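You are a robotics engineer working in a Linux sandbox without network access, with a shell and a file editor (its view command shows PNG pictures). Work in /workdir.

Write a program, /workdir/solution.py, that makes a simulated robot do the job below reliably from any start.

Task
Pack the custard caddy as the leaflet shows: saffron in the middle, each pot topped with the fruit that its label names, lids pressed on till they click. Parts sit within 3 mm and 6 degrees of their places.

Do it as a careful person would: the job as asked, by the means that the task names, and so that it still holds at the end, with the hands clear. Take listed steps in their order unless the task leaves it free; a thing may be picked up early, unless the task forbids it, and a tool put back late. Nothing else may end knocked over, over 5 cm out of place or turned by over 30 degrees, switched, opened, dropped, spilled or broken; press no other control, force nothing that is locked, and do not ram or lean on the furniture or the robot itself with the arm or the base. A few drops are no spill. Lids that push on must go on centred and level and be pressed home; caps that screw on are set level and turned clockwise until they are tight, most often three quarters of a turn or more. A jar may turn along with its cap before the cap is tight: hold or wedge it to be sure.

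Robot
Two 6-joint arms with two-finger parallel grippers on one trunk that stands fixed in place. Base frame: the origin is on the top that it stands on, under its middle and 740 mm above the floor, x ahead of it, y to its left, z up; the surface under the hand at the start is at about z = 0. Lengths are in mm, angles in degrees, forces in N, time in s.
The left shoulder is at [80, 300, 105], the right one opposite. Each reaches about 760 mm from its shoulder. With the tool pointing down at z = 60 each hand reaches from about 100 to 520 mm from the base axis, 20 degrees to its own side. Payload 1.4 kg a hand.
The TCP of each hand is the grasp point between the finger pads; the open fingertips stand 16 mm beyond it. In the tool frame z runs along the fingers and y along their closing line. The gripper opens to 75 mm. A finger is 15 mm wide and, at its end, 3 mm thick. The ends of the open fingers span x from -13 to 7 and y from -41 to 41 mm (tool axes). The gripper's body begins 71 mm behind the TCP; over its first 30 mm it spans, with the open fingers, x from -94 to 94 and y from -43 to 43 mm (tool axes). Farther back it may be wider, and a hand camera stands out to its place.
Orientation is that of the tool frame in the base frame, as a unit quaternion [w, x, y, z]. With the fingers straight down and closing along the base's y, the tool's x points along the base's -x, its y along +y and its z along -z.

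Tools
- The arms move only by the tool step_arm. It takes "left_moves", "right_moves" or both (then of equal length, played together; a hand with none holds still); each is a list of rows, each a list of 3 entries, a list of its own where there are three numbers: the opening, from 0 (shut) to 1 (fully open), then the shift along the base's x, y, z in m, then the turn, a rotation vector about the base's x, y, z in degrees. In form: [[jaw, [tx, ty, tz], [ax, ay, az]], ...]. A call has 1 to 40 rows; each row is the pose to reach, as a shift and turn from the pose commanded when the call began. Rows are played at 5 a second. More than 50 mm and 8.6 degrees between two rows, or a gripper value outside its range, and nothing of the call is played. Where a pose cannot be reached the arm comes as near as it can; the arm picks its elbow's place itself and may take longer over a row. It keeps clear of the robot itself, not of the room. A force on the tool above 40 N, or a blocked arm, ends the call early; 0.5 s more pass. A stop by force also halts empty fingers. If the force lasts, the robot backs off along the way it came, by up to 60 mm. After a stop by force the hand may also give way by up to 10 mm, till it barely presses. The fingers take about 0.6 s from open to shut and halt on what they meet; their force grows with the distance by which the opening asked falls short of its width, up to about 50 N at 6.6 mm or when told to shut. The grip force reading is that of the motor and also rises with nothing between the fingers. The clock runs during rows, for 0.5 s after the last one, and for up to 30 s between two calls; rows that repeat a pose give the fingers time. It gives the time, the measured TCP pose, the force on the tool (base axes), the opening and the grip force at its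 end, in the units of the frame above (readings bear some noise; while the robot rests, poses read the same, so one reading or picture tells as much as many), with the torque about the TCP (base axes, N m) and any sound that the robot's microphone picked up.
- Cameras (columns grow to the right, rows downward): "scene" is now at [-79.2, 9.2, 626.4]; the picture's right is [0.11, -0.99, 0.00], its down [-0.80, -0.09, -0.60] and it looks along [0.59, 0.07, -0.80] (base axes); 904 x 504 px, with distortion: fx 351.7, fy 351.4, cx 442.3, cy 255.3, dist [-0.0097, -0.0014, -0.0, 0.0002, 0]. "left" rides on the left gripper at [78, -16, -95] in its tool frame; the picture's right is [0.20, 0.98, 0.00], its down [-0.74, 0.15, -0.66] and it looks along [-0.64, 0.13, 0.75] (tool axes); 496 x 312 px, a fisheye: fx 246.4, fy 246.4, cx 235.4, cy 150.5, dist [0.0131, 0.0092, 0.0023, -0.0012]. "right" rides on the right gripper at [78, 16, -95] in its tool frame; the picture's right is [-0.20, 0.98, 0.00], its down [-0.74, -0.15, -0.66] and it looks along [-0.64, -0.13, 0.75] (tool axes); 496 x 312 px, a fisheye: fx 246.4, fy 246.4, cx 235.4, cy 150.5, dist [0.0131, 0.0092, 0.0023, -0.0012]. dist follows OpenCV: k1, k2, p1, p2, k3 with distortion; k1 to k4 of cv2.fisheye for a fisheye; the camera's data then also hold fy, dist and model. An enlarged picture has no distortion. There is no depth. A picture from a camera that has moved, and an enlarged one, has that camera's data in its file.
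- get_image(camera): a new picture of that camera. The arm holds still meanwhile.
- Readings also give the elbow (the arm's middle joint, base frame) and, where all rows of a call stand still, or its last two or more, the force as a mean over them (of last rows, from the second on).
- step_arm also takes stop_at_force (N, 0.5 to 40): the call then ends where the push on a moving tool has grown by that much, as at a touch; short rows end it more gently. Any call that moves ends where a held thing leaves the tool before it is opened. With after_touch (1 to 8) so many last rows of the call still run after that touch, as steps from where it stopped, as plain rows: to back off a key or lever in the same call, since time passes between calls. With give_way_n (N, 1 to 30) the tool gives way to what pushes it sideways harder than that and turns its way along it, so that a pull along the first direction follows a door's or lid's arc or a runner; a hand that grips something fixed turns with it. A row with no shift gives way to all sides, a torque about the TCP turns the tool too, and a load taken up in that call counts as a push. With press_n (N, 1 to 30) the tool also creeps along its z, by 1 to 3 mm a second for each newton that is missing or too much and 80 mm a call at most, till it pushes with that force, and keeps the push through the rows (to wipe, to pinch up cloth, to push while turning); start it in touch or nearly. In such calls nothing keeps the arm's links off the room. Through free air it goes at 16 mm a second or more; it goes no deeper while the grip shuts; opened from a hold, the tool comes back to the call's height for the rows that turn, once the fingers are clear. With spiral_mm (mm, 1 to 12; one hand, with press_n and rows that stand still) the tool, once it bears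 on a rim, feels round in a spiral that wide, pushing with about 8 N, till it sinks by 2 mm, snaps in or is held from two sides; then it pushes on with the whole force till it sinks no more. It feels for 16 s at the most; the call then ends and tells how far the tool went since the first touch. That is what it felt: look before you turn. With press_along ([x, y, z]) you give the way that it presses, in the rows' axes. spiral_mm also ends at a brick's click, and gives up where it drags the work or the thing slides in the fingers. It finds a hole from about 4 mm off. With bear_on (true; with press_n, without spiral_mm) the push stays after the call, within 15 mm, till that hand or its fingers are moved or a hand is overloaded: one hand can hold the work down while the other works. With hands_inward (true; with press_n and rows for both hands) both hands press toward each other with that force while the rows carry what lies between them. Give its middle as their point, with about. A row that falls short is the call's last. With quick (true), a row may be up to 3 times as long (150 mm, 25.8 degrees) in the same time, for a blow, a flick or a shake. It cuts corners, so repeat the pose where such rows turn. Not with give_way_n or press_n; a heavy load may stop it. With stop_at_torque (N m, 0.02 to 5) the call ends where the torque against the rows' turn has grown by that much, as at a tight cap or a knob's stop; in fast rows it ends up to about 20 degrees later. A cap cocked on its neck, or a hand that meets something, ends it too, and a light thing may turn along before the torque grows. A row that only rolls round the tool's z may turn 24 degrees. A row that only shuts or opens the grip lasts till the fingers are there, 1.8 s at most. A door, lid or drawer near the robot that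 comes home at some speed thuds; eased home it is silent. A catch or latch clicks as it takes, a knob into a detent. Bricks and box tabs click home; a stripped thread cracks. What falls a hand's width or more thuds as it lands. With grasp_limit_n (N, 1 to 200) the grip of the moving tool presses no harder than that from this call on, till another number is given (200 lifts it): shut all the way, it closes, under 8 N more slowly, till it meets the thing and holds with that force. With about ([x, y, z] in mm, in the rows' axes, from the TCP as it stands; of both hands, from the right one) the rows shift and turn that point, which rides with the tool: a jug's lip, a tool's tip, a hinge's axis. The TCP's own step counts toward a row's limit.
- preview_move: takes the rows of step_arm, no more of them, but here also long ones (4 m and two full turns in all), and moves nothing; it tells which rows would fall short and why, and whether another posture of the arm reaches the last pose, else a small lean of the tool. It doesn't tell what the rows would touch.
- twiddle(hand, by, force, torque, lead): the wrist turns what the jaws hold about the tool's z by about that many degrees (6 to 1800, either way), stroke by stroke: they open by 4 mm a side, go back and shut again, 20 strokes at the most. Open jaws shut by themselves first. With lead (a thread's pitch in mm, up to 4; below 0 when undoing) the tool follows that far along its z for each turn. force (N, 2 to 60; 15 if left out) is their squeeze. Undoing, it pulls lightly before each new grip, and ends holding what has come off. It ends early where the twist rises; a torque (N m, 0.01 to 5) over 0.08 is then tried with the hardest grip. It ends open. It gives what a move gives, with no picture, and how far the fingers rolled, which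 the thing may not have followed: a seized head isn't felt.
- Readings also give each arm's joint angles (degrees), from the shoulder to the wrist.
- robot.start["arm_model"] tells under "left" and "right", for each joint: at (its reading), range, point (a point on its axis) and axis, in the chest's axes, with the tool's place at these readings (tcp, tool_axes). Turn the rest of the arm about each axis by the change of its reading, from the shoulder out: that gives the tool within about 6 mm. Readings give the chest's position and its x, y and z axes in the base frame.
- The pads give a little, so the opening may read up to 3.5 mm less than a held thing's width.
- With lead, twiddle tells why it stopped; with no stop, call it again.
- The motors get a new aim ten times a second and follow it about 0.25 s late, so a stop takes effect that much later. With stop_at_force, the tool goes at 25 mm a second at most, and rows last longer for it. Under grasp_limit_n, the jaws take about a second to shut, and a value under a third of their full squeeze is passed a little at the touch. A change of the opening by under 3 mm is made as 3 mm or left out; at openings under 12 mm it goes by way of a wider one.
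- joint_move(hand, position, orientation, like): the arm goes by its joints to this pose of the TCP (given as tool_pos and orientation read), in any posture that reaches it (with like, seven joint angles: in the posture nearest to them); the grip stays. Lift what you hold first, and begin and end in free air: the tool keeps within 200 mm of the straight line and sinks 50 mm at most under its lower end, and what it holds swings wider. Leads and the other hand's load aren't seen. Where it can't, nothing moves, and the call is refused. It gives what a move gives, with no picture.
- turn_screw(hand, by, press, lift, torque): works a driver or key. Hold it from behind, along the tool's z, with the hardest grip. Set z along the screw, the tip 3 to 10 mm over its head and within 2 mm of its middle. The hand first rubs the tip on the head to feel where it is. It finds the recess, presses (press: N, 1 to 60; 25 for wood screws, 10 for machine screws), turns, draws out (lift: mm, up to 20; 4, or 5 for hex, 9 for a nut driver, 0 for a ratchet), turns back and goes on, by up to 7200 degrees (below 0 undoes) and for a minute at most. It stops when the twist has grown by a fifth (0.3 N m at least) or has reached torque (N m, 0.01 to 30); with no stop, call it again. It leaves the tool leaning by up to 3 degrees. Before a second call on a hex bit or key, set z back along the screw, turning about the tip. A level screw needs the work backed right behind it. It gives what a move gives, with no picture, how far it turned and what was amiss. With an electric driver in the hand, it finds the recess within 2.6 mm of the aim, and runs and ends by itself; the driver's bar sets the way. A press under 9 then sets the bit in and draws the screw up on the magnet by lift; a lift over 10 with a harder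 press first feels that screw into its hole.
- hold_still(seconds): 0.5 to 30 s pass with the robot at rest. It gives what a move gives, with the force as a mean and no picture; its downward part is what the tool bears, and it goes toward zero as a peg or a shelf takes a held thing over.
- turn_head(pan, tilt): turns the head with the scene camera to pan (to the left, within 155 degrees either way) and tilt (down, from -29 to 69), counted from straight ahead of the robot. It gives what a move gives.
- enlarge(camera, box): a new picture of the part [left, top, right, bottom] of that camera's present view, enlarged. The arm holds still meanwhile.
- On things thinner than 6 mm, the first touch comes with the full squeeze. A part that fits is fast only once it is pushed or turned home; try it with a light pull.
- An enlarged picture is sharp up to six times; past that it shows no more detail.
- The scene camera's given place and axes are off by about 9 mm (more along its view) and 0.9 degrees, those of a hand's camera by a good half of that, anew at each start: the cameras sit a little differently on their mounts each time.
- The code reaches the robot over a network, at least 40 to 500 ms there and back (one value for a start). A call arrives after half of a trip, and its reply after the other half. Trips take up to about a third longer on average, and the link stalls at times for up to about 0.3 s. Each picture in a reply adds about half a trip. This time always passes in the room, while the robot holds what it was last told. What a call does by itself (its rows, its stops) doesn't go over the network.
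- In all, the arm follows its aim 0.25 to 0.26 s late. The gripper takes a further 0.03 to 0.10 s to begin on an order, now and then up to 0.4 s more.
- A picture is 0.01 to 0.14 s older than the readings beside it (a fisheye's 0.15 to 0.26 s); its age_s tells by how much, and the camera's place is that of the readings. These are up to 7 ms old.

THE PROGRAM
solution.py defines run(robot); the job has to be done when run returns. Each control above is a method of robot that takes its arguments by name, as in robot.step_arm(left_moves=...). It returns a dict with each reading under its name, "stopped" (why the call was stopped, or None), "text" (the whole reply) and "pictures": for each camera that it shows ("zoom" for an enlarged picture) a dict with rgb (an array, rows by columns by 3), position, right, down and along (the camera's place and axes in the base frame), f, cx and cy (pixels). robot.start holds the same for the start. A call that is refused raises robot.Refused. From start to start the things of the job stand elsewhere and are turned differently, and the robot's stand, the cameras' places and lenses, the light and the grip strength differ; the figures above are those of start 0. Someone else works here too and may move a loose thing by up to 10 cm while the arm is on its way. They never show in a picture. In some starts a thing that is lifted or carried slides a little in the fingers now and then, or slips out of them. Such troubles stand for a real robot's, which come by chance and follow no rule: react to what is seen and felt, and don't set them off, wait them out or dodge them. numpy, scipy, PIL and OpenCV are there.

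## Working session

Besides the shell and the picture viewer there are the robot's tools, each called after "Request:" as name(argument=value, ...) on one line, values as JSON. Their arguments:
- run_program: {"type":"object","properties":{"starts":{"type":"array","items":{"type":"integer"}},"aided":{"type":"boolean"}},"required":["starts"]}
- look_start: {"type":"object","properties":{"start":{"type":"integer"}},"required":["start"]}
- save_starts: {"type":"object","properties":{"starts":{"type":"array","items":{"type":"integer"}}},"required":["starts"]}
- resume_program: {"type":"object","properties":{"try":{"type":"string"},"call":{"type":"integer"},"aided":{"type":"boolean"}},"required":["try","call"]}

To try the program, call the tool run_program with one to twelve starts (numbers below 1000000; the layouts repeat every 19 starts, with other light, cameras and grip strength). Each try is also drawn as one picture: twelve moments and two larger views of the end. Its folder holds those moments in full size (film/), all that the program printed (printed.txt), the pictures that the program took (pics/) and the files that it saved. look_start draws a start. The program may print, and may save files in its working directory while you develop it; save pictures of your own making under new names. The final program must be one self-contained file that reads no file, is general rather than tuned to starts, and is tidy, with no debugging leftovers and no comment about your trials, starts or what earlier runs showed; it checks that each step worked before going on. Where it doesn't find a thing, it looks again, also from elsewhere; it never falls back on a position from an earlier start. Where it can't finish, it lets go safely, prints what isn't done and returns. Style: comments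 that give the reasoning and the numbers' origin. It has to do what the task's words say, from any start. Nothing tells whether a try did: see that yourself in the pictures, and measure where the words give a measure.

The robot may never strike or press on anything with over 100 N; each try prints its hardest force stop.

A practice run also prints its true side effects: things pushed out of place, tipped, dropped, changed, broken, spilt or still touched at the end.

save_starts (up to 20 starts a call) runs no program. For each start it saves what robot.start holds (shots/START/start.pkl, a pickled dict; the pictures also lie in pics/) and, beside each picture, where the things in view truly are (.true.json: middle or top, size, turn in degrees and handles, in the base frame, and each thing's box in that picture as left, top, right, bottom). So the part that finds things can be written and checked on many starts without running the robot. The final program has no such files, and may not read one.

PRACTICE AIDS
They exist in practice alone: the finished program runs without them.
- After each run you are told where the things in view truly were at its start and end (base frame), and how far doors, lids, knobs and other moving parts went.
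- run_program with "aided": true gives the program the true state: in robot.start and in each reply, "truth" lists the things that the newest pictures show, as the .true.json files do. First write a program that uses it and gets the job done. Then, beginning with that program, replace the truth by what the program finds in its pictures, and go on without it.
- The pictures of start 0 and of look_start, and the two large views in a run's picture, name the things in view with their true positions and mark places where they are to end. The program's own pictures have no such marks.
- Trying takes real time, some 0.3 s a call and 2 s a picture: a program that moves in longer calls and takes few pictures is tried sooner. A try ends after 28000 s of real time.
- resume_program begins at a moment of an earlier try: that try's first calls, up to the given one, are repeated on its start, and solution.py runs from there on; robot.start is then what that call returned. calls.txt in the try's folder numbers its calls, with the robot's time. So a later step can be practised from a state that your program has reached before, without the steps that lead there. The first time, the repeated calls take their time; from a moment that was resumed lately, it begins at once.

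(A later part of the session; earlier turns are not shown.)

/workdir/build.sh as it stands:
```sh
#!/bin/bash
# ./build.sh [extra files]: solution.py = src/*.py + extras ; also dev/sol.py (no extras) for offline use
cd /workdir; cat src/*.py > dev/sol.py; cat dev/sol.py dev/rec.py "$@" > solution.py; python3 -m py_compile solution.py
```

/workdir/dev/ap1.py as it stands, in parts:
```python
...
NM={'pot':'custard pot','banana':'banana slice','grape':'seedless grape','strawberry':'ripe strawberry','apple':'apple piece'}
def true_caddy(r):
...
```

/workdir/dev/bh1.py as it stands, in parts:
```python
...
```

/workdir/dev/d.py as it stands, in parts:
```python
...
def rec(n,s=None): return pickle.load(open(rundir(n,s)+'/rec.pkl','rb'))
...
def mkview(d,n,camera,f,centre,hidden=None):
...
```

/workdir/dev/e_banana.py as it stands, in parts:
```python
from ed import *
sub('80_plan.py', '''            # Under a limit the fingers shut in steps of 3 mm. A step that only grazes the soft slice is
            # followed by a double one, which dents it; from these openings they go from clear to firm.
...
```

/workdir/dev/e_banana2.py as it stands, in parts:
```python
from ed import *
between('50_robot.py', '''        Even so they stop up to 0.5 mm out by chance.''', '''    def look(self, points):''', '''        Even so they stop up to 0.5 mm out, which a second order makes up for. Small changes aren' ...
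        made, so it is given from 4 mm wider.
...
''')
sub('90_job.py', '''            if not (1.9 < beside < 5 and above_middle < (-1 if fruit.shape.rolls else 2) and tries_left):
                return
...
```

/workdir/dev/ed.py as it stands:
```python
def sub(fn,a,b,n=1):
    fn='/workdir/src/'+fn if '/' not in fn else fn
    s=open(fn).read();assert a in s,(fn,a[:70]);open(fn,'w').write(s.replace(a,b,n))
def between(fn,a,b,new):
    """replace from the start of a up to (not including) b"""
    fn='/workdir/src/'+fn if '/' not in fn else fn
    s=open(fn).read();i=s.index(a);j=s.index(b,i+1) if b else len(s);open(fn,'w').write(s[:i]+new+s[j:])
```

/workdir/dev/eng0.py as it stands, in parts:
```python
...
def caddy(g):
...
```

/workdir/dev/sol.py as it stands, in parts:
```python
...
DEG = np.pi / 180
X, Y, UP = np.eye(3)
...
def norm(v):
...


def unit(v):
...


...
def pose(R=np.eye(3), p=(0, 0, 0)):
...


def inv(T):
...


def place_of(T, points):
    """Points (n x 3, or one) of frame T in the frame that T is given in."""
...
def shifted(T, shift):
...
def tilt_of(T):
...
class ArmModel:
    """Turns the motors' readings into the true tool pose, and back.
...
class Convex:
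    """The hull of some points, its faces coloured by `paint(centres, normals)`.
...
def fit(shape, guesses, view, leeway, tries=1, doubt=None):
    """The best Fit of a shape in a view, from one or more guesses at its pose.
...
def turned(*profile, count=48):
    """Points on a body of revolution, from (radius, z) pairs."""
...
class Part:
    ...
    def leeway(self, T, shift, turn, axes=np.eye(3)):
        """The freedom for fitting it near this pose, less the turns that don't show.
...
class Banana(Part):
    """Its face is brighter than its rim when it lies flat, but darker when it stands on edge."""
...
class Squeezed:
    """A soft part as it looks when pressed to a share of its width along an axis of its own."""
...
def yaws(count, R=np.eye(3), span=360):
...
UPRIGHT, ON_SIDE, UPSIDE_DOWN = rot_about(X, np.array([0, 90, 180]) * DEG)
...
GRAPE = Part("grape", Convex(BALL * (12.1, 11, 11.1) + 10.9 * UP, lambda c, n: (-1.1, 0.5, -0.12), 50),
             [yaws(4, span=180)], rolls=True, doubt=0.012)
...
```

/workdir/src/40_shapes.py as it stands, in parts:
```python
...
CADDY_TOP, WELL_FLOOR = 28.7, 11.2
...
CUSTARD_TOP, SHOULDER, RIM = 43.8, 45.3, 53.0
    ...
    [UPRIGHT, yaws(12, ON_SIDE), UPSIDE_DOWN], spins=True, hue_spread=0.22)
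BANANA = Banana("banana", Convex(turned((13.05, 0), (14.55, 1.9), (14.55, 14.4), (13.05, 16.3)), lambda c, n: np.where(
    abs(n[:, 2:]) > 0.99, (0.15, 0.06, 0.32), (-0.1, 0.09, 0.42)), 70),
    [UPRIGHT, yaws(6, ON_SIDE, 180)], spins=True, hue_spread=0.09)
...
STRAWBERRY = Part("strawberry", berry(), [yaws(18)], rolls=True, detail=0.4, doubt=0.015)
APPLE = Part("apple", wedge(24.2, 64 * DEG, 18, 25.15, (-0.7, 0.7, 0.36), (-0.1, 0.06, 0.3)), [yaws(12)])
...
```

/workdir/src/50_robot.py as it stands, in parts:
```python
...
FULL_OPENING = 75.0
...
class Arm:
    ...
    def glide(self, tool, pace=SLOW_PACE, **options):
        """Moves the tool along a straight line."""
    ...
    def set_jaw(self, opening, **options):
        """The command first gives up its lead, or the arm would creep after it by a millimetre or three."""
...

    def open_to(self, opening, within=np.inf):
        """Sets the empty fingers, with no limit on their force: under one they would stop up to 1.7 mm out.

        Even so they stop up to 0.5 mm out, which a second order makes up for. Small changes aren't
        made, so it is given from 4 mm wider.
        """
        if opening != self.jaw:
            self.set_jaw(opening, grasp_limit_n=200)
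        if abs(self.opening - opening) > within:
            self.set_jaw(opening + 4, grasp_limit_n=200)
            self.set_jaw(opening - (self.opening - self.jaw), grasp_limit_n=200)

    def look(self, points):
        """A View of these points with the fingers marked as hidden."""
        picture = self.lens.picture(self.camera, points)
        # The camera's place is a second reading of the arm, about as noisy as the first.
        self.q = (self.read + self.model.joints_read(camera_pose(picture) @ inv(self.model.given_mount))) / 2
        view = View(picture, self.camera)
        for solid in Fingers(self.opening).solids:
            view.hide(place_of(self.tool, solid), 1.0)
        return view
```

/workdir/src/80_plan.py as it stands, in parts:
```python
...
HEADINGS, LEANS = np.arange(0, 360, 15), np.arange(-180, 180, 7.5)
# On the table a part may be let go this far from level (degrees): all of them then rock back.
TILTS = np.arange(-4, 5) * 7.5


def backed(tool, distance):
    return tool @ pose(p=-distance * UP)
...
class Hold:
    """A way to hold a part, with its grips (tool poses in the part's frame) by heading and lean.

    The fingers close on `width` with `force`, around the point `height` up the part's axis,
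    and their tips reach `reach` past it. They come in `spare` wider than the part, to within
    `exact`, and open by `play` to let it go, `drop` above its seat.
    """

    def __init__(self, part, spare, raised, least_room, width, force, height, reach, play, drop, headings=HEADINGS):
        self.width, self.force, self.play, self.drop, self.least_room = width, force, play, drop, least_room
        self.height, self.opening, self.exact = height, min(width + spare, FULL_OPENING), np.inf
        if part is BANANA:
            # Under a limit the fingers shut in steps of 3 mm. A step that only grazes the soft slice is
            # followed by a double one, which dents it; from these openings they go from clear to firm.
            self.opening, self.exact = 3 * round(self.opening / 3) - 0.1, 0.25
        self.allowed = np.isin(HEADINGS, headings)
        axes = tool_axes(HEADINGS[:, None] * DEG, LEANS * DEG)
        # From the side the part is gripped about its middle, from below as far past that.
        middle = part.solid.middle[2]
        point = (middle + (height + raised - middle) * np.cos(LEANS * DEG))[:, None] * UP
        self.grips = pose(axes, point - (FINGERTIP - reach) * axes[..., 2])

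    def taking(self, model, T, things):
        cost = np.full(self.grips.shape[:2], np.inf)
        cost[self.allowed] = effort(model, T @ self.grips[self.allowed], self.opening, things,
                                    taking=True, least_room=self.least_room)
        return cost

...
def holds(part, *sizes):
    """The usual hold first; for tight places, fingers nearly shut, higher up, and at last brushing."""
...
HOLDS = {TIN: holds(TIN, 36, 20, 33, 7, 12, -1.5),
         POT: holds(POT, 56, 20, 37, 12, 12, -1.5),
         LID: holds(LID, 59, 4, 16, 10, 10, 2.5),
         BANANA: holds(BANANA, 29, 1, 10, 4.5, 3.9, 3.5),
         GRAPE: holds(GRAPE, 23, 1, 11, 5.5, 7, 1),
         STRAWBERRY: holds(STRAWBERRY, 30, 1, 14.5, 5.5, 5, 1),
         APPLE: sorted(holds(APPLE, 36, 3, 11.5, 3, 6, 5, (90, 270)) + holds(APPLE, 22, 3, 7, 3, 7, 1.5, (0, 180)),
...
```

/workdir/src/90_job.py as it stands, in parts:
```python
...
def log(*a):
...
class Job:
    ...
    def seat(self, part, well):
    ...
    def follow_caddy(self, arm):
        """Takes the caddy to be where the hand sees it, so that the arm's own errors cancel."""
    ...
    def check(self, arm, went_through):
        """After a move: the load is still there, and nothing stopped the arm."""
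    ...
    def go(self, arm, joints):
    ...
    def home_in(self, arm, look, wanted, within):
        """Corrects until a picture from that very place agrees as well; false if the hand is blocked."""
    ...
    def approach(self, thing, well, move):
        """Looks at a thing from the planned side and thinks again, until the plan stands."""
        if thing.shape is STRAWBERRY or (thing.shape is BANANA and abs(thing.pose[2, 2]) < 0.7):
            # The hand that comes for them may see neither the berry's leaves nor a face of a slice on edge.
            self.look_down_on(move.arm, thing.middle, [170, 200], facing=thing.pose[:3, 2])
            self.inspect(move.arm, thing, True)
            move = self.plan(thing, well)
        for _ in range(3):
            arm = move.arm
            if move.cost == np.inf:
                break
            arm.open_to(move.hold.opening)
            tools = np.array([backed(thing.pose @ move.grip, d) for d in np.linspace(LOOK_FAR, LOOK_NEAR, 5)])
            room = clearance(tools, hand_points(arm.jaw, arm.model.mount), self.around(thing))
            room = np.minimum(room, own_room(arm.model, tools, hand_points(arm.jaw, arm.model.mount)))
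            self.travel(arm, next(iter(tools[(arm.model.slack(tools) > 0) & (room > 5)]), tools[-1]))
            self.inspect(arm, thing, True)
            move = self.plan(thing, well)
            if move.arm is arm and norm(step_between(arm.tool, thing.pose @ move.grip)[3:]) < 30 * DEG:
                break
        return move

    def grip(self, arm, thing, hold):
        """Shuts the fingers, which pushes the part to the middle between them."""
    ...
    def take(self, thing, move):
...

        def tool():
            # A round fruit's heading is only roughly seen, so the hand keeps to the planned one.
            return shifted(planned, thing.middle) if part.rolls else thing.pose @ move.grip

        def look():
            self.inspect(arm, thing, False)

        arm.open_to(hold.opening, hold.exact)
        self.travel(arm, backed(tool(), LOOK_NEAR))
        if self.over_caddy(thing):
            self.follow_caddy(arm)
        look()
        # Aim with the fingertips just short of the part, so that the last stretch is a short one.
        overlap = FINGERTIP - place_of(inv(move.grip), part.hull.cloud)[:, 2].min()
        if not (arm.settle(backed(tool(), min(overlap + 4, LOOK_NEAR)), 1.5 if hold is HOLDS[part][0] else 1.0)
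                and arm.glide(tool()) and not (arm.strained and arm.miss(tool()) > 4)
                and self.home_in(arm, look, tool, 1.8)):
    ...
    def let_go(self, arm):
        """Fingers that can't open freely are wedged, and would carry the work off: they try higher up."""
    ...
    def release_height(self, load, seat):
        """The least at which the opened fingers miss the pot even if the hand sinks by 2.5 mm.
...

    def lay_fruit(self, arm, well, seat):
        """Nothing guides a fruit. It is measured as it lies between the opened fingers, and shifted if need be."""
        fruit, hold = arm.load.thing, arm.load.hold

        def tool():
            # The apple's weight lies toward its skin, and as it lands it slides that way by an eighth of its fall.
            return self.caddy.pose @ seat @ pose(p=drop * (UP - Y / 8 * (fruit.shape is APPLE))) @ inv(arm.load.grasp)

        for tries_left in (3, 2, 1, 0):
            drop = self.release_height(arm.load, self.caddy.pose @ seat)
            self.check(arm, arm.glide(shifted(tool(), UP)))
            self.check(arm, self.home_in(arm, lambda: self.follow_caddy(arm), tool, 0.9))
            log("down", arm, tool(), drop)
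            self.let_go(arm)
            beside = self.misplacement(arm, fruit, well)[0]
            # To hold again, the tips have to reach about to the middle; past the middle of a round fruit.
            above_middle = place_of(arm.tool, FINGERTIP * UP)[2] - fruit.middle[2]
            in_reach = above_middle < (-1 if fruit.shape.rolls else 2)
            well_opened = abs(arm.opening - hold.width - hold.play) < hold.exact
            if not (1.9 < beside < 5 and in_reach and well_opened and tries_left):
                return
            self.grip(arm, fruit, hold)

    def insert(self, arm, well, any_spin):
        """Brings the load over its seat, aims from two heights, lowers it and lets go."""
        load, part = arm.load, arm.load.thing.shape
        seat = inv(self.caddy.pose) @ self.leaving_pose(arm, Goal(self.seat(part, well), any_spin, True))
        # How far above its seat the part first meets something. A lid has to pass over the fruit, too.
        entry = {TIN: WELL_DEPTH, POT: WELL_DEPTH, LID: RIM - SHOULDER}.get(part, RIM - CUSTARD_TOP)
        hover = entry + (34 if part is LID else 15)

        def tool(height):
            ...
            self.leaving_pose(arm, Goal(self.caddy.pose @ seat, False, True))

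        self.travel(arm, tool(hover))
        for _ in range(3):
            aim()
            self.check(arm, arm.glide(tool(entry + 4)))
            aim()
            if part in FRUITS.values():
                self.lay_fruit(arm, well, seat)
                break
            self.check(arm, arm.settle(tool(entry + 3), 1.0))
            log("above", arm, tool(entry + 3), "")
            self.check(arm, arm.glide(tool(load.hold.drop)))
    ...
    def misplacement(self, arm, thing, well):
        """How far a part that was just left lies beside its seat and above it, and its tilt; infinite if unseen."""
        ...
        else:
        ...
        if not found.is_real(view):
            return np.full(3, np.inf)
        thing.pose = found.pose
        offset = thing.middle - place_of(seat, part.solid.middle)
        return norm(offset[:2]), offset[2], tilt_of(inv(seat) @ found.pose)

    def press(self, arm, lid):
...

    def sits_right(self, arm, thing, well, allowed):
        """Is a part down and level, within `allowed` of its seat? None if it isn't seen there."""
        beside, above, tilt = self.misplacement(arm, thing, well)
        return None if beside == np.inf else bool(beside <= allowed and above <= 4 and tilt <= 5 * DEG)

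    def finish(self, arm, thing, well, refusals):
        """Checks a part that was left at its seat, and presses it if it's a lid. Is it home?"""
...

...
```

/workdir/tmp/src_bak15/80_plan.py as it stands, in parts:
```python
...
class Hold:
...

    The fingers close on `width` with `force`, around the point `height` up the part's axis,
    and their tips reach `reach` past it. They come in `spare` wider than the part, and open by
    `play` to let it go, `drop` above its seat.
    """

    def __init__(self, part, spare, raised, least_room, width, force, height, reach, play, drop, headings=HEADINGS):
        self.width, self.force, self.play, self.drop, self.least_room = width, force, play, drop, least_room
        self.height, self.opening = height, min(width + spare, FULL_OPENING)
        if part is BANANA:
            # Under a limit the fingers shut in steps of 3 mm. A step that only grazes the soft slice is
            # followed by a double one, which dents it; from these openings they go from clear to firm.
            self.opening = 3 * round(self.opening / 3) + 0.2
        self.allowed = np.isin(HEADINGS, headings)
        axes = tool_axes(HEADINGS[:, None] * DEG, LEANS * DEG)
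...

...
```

```bash
cd /workdir/dev; python3 - <<'EOF'
from rp import *
r=rec(71,353)
for name,kw,q in r['log'][:20]:
    for x in q.get('truth') or []:
        if x['name'] in('banana slice','seedless grape','ripe strawberry'): print(x)
    if q.get('truth'): break
print(CUSTARD_TOP,WELL_FLOOR,BANANA.solid.middle,BANANA.doubt,BANANA.detail)
EOF
python3 bh1.py grape | awk '{printf "%s/%s/%s ", $5,$7,$9}' | cut -c1-2000; sed -n '/^class Part/,/^class Banana/p' ../src/40_shapes.py; sed -n '/^def fit/,/^def [a-z]/p' ../src/30_edges.py | head -90
```

```text
{'name': 'ripe strawberry', 'centre': [225.0, -89.0, 14.0], 'size': [31.0, 31.0, 29.0], 'yaw': 18.0, 'tilt': 0, 'foot_top_z': [0.0, 29.0]}
{'name': 'seedless grape', 'centre': [468.0, -125.0, 11.0], 'size': [25.0, 22.0, 22.0], 'yaw': 169.0, 'tilt': 0, 'foot_top_z': [0.0, 22.0]}
{'name': 'banana slice', 'centre': [218.0, 271.0, 8.0], 'size': [29.0, 29.0, 16.0], 'yaw': 165.0, 'tilt': 0, 'foot_top_z': [0.0, 16.0]}
43.8 11.2 [0.   0.   8.15] 0.008 0.25
43.2/22.3..22.3/0.7 30.2/22.0..22.0/1.4 42.9/21.5..21.5/3.1 43.4/22.8..22.8/1.8 29.8/23.2..23.2/2.0 43.0/22.0..22.0/4.9 30.0/23.2..23.2/1.2 43.4/22.7..22.7/1.7 42.9/19.8..19.8/5.5 42.8/23.0..23.0/3.8 43.2/20.3..20.3/5.2 41.6/20.8..20.8/17.5 41.8/23.2..23.2/3.0 41.6/20.9..20.9/1.7 42.5/21.8..21.8/1.8 30.0/20.7..20.7/4.4 42.9/22.1..22.1/1.6 43.4/20.2..19.9/6.2 30.0/20.4..20.4/3.0 43.7/22.1..22.1/1.8 43.0/19.6..19.6/5.2 43.6/21.8..21.8/1.9 42.7/22.4..22.4/4.1 30.6/23.8..23.8/0.5 42.8/22.1..22.1/0.8 43.5/23.0..23.0/3.3 43.3/19.6..19.6/4.9 41.4/22.9..22.9/1.7 42.6/21.8..21.8/1.4 42.7/21.9..21.9/1.4 42.6/21.3..21.3/3.2 43.5/22.5..22.5/0.8 43.2/21.8..21.8/2.1 29.7/20.8..20.8/5.0 42.7/19.8..19.8/5.2 42.5/20.2..20.2/5.0 30.2/22.0..22.0/3.1 42.8/22.3..22.3/2.8 43.3/19.1..19.1/6.2 42.9/21.8..21.8/0.9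 41.6/23.8..23.8/1.0 28.6/21.9..21.9/1.2 42.4/21.1..21.1/3.8 43.2/21.8..21.8/2.4 29.7/21.3..21.3/3.6 42.8/22.1..22.1/1.6 43.0/21.4..21.4/2.6 43.3/19.7..19.7/5.6 31.3/20.0..20.0/3.4 43.2/22.3..22.3/0.6 30.2/22.0..22.0/4.8 30.2/23.5..23.5/1.5 42.6/19.9..19.9/5.5 42.6/21.8..21.8/2.1 42.8/19.9..19.9/5.5 43.2/22.6..22.6/2.7 42.6/21.8..21.8/5.1 42.6/22.0..22.0/2.1 29.9/20.9..20.9/4.9 43.0/22.1..22.1/0.9 42.8/22.8..22.8/3.2 42.8/22.0..22.0/1.3 41.8/21.2..20.9/9.1 41.5/23.8..23.8/0.6 30.7/23.9..23.9/0.8 41.6/21.2..21.2/3.5 43.0/22.2..22.2/1.2 42.8/21.4..21.4/3.1 42.8/22.0..22.0/1.0 41.6/20.6..20.6/5.3 42.5/21.5..21.5/3.7 30.3/22.2..22.2/4.5 43.2/21.6..21.6/2.7 30.6/21.4..21.4/3.3 42.5/22.1..22.1/3.9 43.4/20.3..20.3/6.8 30.4/22.0..22.0/1.7 42.8/22.1..22.1/1.2 43.2/20.2..20.0/5.1 43.4/22.7..22.7/2.1 31.3/22.9..22.9/2.2 29.9/21.6..21.6/4.2 43.3/22.2..22.2/5.6 43.1/18.9..18.9/6.2 42.9/22.8..22.8/4.3 42.9/22.2..22.2/1.7 41.8/23.0..23.0/1.8 30.0/23.2..23.2/1.5 30.5/23.5..23.5/1.1 42.3/23.4..23.4/0.7 30.3/21.9..21.9/5.4 41.8/21.3..21.3/3.8 43.1/22.3..22.3/0.3 43.0/20.0..20.0/5.4 43.2/22.3..22.3/0.5 41.6/21.6..21.6/5.6 42.5/21.7..21.7/1.9 42.9/22.0..22.0/1.0 30.8/22.3..22.3/2.3 43.0/22.1..22.1/1.5
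class Part:
    """A loose thing. Origin: the middle of its underside when it sits as in the caddy.

    `rests` are the attitudes in which it can lie on a flat top. A part that `spins` looks the
    same at any turn about its z. One that `rolls` is too round to show a tilt; it is taken as it lies.
    """

    def __init__(self, name, hull, rests, spins=False, rolls=False, detail=0.25, doubt=0.008, hue_spread=0.17,
                 hollows=()):
        self.name, self.hull, self.spins, self.rolls = name, hull, spins, rolls
        self.detail, self.doubt, self.hue_spread = detail, doubt, hue_spread
        self.rests = np.concatenate([np.reshape(R, (-1, 3, 3)) for R in rests])
        self.solid = Prism(hull.cloud.min(0), hull.cloud.max(0), spins or rolls, hollows)

    def edges(self, eye):
        return self.hull.edges(eye)

    def leeway(self, T, shift, turn, axes=np.eye(3)):
        """The freedom for fitting it near this pose, less the turns that don't show.

        A round part's heading shows only faintly, so it is never known as well as another's.
        """
        own = np.diag([0, 0, 2] if self.rolls else [1, 1, not self.spins])
        turns = T[:3, :3] @ own @ T[:3, :3].T @ (axes * turn) * DEG
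        directions, sizes, _ = np.linalg.svd(turns)
        return np.hstack([freedom(shift, 0, axes),
                          freedom(0, np.round(sizes / DEG, 3), directions, T[:3, :3] @ self.solid.middle)])

    def lying_leeway(self, T, shift, turn, height=2.0):
        """The same for a part at rest, which is level unless it is taken to lean on something."""
        slant = np.arccos(np.clip(self.rests[:, 2] @ T[2, :3], -1, 1)).min()
        tilt = turn if slant > 5 * DEG else 1.0
        return self.leeway(T, (shift, shift, height), (tilt, tilt, turn))


class Tin(Part):
    """A gold ring shines on the near side of its cap."""

    def edges(self, eye):
        return np.vstack([self.hull.edges(eye)]
                         + [arc(radius, 38.6, any_change(0.3), eye, (0, 85), 36) for radius in (16.3, 17.2)])


class Pot(Part):
    """From afar the clear wall hardly shows beside the custard; from near its foot and sides do, too."""

    CUSTARD = Convex(turned((26.6, 4), (26.6, 42.5)), lambda c, n: (-0.1, 0.1, 0.55), 48)

    def edges(self, eye):
        if norm(eye) > 450:
            return np.vstack([self.CUSTARD.edges(eye), arc(26.7, 42.4, brighter(-0.12), eye, (0, 70), 40),
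                              arc(24.6, 52.9, brighter(-0.15), eye, (0, 75), 40),
                              arc(25.4, 52.9, any_change(0.25), eye, (95, 180), 40),
                              arc(28.1, SHOULDER, any_change(0.2), eye, (0, 80), 30)])
        faint = any_change(0.15)
        sides = rot_about(UP, np.array([-1, 1]) * np.arccos(28.1 / max(norm(eye[:2]), 28.2))) @ unit(eye * [1, 1, 0])
        return np.vstack([self.CUSTARD.edges(eye), arc(28, 1, faint, eye, (0, 70), 40),
                          arc(26.7, 42.3, faint, eye, (0, 70), 30), arc(28.1, SHOULDER, faint, eye, (0, 100), 30),
                          arc(23.7, RIM, faint, eye, (0, 70), 30), arc(25.3, RIM, faint, eye, (80, 180), 40)]
                         + [line(28.1 * side, 28.1 * side + SHOULDER * UP, side, 7, faint) for side in sides])


class Lid(Part):
    """A clear dome on a frosted skirt.

    From afar the skirt's top shows as a bright ring. From near all its edges show, but the
    hand's shadow may darken any of its faces.
    """

    def edges(self, eye):
        if norm(eye) > 450:
            skirt = [arc(26.6, 8.1, brighter(0.25), count=56), arc(29.55, 8.1, brighter(-0.17), count=40)]
        else:
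            # Seen edge-on, the rings fall together and would fit any straight line, so they count for less.
            faint, count = any_change(0.15), int(np.clip(120 * abs(unit(eye - 4 * UP)[2]), 10, 48))
            near, far = (8.1, 0) if eye[2] > 4 else (0, 8.1)
            skirt = [arc(26.6, near, faint, count=count), arc(26.6, far, faint, eye, (115, 180), count),
                     arc(29.55, near, faint, count=count), arc(29.55, far, any_change(0.25), eye, (0, 70), count)]
        return np.vstack([self.hull.edges(eye), *skirt])


class Banana(Part):
def fit(shape, guesses, view, leeway, tries=1, doubt=None):
    """The best Fit of a shape in a view, from one or more guesses at its pose.

    `leeway` is a freedom, or a function that gives the freedom for a guess. A shape that is
    larger than its model looks nearer; `doubt` is that share, which is taken out again.
    """
    rng, best = np.random.default_rng(0), None
    for guess in np.reshape(guesses, (-1, 4, 4)):
        nearer = np.r_[(doubt or shape.doubt) * (view.eye - guess[:3, 3]), 0, 0, 0]
        basis = np.column_stack([leeway(guess) if callable(leeway) else leeway, nearer])
        for _ in range(tries):
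            T = guess
            for share in (1.0, 0.4):
                T = search(shape, T, view, share * basis, rng)
            result = refine(shape, T, view, basis, guess)
            result.pose = moved(result.pose, -nearer * (np.linalg.pinv(basis)[-1] @ step_between(guess, result.pose)))
            if best is None or result.score * result.shown > best.score * best.shown:
                best = result
    return best
```

```bash
cd /workdir/dev; cat > bf1.py <<'EOF'
# banana model variants: bias of the in-hand and top measurements against the truth
from ap1 import *
import glob,sys
np.set_printoptions(precision=2,suppress=True,linewidth=200)
data=[]
for n in (62,67,69,70,71):
  for d in sorted(glob.glob('/workdir/runs/%03d_start*'%n)):
    s=int(d.split('start')[1])
    if s==341: continue
    r=rec(n,s)
    try: C=true_caddy(r)
    except Exception: continue
    L=r['L'];last=None
    for i,(t,k,nm,e) in enumerate(L):
        if nm!='banana' or t not in('in hand','placed'): continue
        cad=L[i+1] if t=='in hand' else L[i-1]
        if cad[0]!='caddy' or abs(cad[1]-k)!=1: continue
        if t=='in hand' and L[i+2][0]=='in hand': continue
        q=r['log'][k-1][2];tru=q.get('truth') or [];th=[x for x in tru if x['name']==NM[nm]];c=[x for x in tru if x['name']=='custard caddy']
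        if not th or (c and norm(np.array(c[0]['centre'][:2])-place_of(C,(0,-2.5,0))[:2])>2): continue
        true=place_of(cad[3]['pose']@inv(C),th[0]['centre'])
        j=k-1
        while r['log'][j][0]!='step_arm': j-=1
        side='left' if 'left_moves' in r['log'][j][1] else 'right';w=r['log'][j][2][side+'_gripper_width']
        tool=e['camera']@inv(ArmModel(side,*r['models'][side]).mount)
        v=mkview(d,k,e['camera'],e['f'],e['centre']);v.hidden=np.unpackbits(e['hidden'])[:v.hidden.size].reshape(v.hidden.shape).copy();v.plain=False
        dist=norm(v.eye-true)
        kind='hand' if t=='in hand' else 'top' if dist>150 else 'near'
        if kind!='near' and norm(place_of(e['pose'],BANANA.solid.middle)-true)<5: data.append((kind,v,e,tool,w,true,cad[3]['pose']))
print(len(data),flush=True)
def model(R,H,c=1.5,cz=1.9):
    return Banana("banana", Convex(turned((R-c, 0), (R, cz), (R, H-cz), (R-c, H)), lambda c, n: np.where(abs(n[:, 2:]) > 0.99, (0.15, 0.06, 0.32), (-0.1, 0.09, 0.42)), 70),[UPRIGHT, yaws(6, ON_SIDE, 180)], spins=True, hue_spread=0.09)
for R,H,give,dz in eval(sys.argv[1]):
    part=model(R,H);out={'hand':[],'top':[]}
    for kind,v,e,tool,w,true,cad in data:
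        if kind=='hand':
            guess=e['guess'];shape=Squeezed(part,(inv(tool)@guess)[1,:3],min((w+give)/29,1))
            f=fit(shape,guess,v,part.leeway(guess,(.7,.7,.7),(1,2.5,1.5),tool[:3,:3]),tries=2)
        else:
            guess=shifted(e['guess'],dz*UP);f=fit(part,guess,v,part.leeway(guess,(2,2,.3),(1,1,12)),tries=2,doubt=0.03)
        err=place_of(f.pose,part.solid.middle)-true;h=unit((v.eye-true)*[1,1,0])
        out[kind].append((err@h,err@np.cross(UP,h),err[2],f.score,*(cad[:3,:3].T@err)[:2]))
    print(R,H,give,dz,*['%s %d mean %s sd %s'%(k,len(o),np.mean(o,0),np.std(o,0)[:3]) for k,o in out.items()],sep='  ',flush=True)
EOF
time python3 bf1.py "[(14.55,16.3,.5,0),(14.7,16.3,.5,-0.5),(14.55,16.0,.5,0),(14.55,16.3,1.2,-0.3)]"
```

```text
122
14.55  16.3  0.5  0  hand 56 mean [ 0.65 -0.08  0.51  0.87 -0.14 -0.45] sd [0.65 0.48 0.73]  top 66 mean [ 0.35 -0.01  0.15  0.75 -0.28 -0.26] sd [0.64 0.45 0.01]
14.7  16.3  0.5  -0.5  hand 56 mean [ 0.58 -0.07  0.51  0.86 -0.13 -0.4 ] sd [0.65 0.48 0.73]  top 66 mean [ 0.17 -0.   -0.35  0.75 -0.24 -0.16] sd [0.63 0.44 0.01]
14.55  16.0  0.5  0  hand 56 mean [ 0.63 -0.07  0.47  0.86 -0.13 -0.44] sd [0.66 0.47 0.73]  top 66 mean [ 0.28 -0.    0.01  0.75 -0.26 -0.21] sd [0.63 0.43 0.01]
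14.55  16.3  1.2  -0.3  hand 56 mean [ 0.58 -0.07  0.52  0.84 -0.11 -0.39] sd [0.65 0.46 0.73]  top 66 mean [ 0.25 -0.01 -0.14  0.75 -0.25 -0.2 ] sd [0.62 0.45 0.01]
real	0m33.843s
user	0m32.400s
sys	0m1.211s
```

```bash
cd /workdir; cp -r src tmp/src_bak16; cd dev; cat > e_soft.py <<'EOF'
from ed import *
between('50_robot.py', '''    def open_to(self, opening, within=np.inf):''', '''    def look(self, points):''', '''    def open_to(self, opening, within):
        """Sets the empty fingers, with no limit on their force: under one they would stop up to 1.7 mm out.

        Changes under 3 mm aren't made, so what error remains is taken out by way of a wider opening.
        """
        if abs(opening - self.jaw) > 3:
            self.set_jaw(opening, grasp_limit_n=200)
        if abs(self.opening - opening) > within:
            self.set_jaw(max(self.jaw, opening) + 4, grasp_limit_n=200)
            self.set_jaw(opening - (self.opening - self.jaw), grasp_limit_n=200)

''')
between('80_plan.py', '''    and their tips reach `reach` past it.''', '''        self.allowed = ''', '''    and their tips reach `reach` past it. They come in `spare` wider than the part, and open by
    `play` to let it go, `drop` above its seat.
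    """

    def __init__(self, part, spare, raised, least_room, width, force, height, reach, play, drop, headings=HEADINGS):
        self.width, self.force, self.play, self.drop, self.least_room = width, force, play, drop, least_room
        self.part, self.height, self.opening = part, height, min(width + spare, FULL_OPENING)
        if part in SQUEEZE:
            # Under a limit the fingers shut in steps of 3 mm. A step that only grazes soft fruit is followed
            # by a double one, which dents it, so they start a whole number of steps from a firm hold.
            self.opening = width - SQUEEZE[part] + 3 * round((spare + SQUEEZE[part]) / 3)
''')
sub('80_plan.py', '''    def taking(self, model, T, things):
        cost = np.full''', '''    def opening_for(self, grip):
        """How wide to come in for a grip, and how exactly. The berry's width depends on the side it is taken from."""
        if self.part not in SQUEEZE:
            return self.opening, 1.0
        return self.opening - self.width + np.ptp(self.part.hull.cloud @ grip[:3, 1]), 0.25

    def taking(self, model, T, things):
        cost = np.full''')
sub('80_plan.py', '''TILTS = np.arange(-4, 5) * 7.5
''', '''TILTS = np.arange(-4, 5) * 7.5
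# How far the fruits that can be dented give under a grip of 1 to 3 N.
SQUEEZE = {BANANA: 2.4, STRAWBERRY: 1.6}
''')
sub('80_plan.py', '''holds(BANANA, 29, 1, 10, 4.5, 3.9, 3.5)''', '''holds(BANANA, 29.3, 1, 10, 4.5, 4, 3.5)''')
sub('80_plan.py', '''holds(STRAWBERRY, 30, 1, 14.5, 5.5, 5, 1)''', '''holds(STRAWBERRY, 31, 1, 14.5, 5.5, 4.5, 1)''')
sub('40_shapes.py', '''turned((13.05, 0), (14.55, 1.9), (14.55, 14.4), (13.05, 16.3))''', '''turned((13.15, 0), (14.65, 1.9), (14.65, 14.5), (13.15, 16.4))''')
sub('90_job.py', '''            arm.open_to(move.hold.opening)
''', '''            arm.open_to(*move.hold.opening_for(move.grip))
''')
sub('90_job.py', '''        arm.open_to(hold.opening, hold.exact)
''', '''        arm.open_to(*hold.opening_for(move.grip))
''')
between('90_job.py', '''    def lay_fruit(self, arm, well, seat):''', '''    def insert(self, arm, well, any_spin):''', '''    def lay_fruit(self, arm, seat):
        """Nothing guides a fruit, so the aim is checked by a picture at the very height at which it is let go."""
        load = arm.load
        drop = self.release_height(load, self.caddy.pose @ seat)
        # The apple's weight lies toward its skin, and as it lands it slides that way by an eighth of its fall.
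        over_seat = seat @ pose(p=drop * (UP - Y / 8 * (load.thing.shape is APPLE)))

        def tool():
            return self.caddy.pose @ over_seat @ inv(load.grasp)

        self.check(arm, arm.glide(shifted(tool(), UP)))
        self.check(arm, self.home_in(arm, lambda: self.follow_caddy(arm), tool, 0.9))
        log("down", arm, tool(), drop)
        self.let_go(arm)

''')
sub('90_job.py', 'self.lay_fruit(arm, well, seat)', 'self.lay_fruit(arm, seat)')
EOF
python3 e_soft.py; cd ..; awk 'length > 120' src/*.py; grep -n "open_to\|misplacement\|self.grip(" src/*.py; ./build.sh dev/trace.py; cd dev; python3 - <<'EOF'
from d import *
for p in (BANANA,STRAWBERRY):
    for h in HOLDS[p]:
        o=np.array([h.opening_for(g)[0] for g in h.grips[:,24]]);print(p.name,round(h.opening,2),o.min().round(2),o.max().round(2))
EOF
```

```text
src/50_robot.py:200:    def open_to(self, opening, within):
src/90_job.py:341:            arm.open_to(*move.hold.opening_for(move.grip))
src/90_job.py:373:        arm.open_to(*hold.opening_for(move.grip))
src/90_job.py:389:        self.grip(arm, thing, hold)
src/90_job.py:526:    def misplacement(self, arm, thing, well):
src/90_job.py:571:        beside, above, tilt = self.misplacement(arm, thing, well)
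banana 47.9 47.9 47.9
banana 35.9 35.9 35.9
banana 35.9 35.9 35.9
banana 35.9 35.9 35.9
banana 35.9 35.9 35.9
strawberry 50.4 49.88 51.51
strawberry 38.4 37.88 39.51
strawberry 38.4 37.88 39.51
strawberry 38.4 37.88 39.51
strawberry 38.4 37.88 39.51
```

```bash
cd /workdir/dev; cat > e_merge.py <<'EOF'
from ed import *
between('90_job.py', '''    def sits_right(self, arm, thing, well, allowed):''', '''    def finish(self, arm, thing, well, refusals):''', '')
sub('90_job.py', '''    def misplacement(self, arm, thing, well):
        """How far a part that was just left lies beside its seat and above it, and its tilt; infinite if unseen."""
''', '''    def sits_right(self, arm, thing, well, allowed):
        """Is a part down and level, within `allowed` of its seat? None if it isn't seen there."""
''')
sub('90_job.py', '''            return np.full(3, np.inf)
''', '''            return None
''')
sub('90_job.py', '''        return norm(offset[:2]), offset[2], tilt_of(inv(seat) @ found.pose)
''', '''        return bool(norm(offset[:2]) <= allowed and offset[2] <= 4 and tilt_of(inv(seat) @ found.pose) <= 5 * DEG)
''')
EOF
python3 e_merge.py; cat > relay.py <<'EOF'


_fin=Job.finish;_cnt={}
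def _fin2(self,arm,thing,well,refusals):
    k=_cnt[well,thing.shape]=_cnt.get((well,thing.shape),0)+1
    extra={STRAWBERRY:3,BANANA:3,GRAPE:1}.get(thing.shape,0)
    ok=_fin(self,arm,thing,well,max(refusals-extra,0) if extra else refusals)
    return ok and k>extra
Job.finish=_fin2
EOF
cd ..; awk 'length > 120' src/*.py; ./build.sh dev/trace.py dev/relay.py
```

```text
(no output)
```

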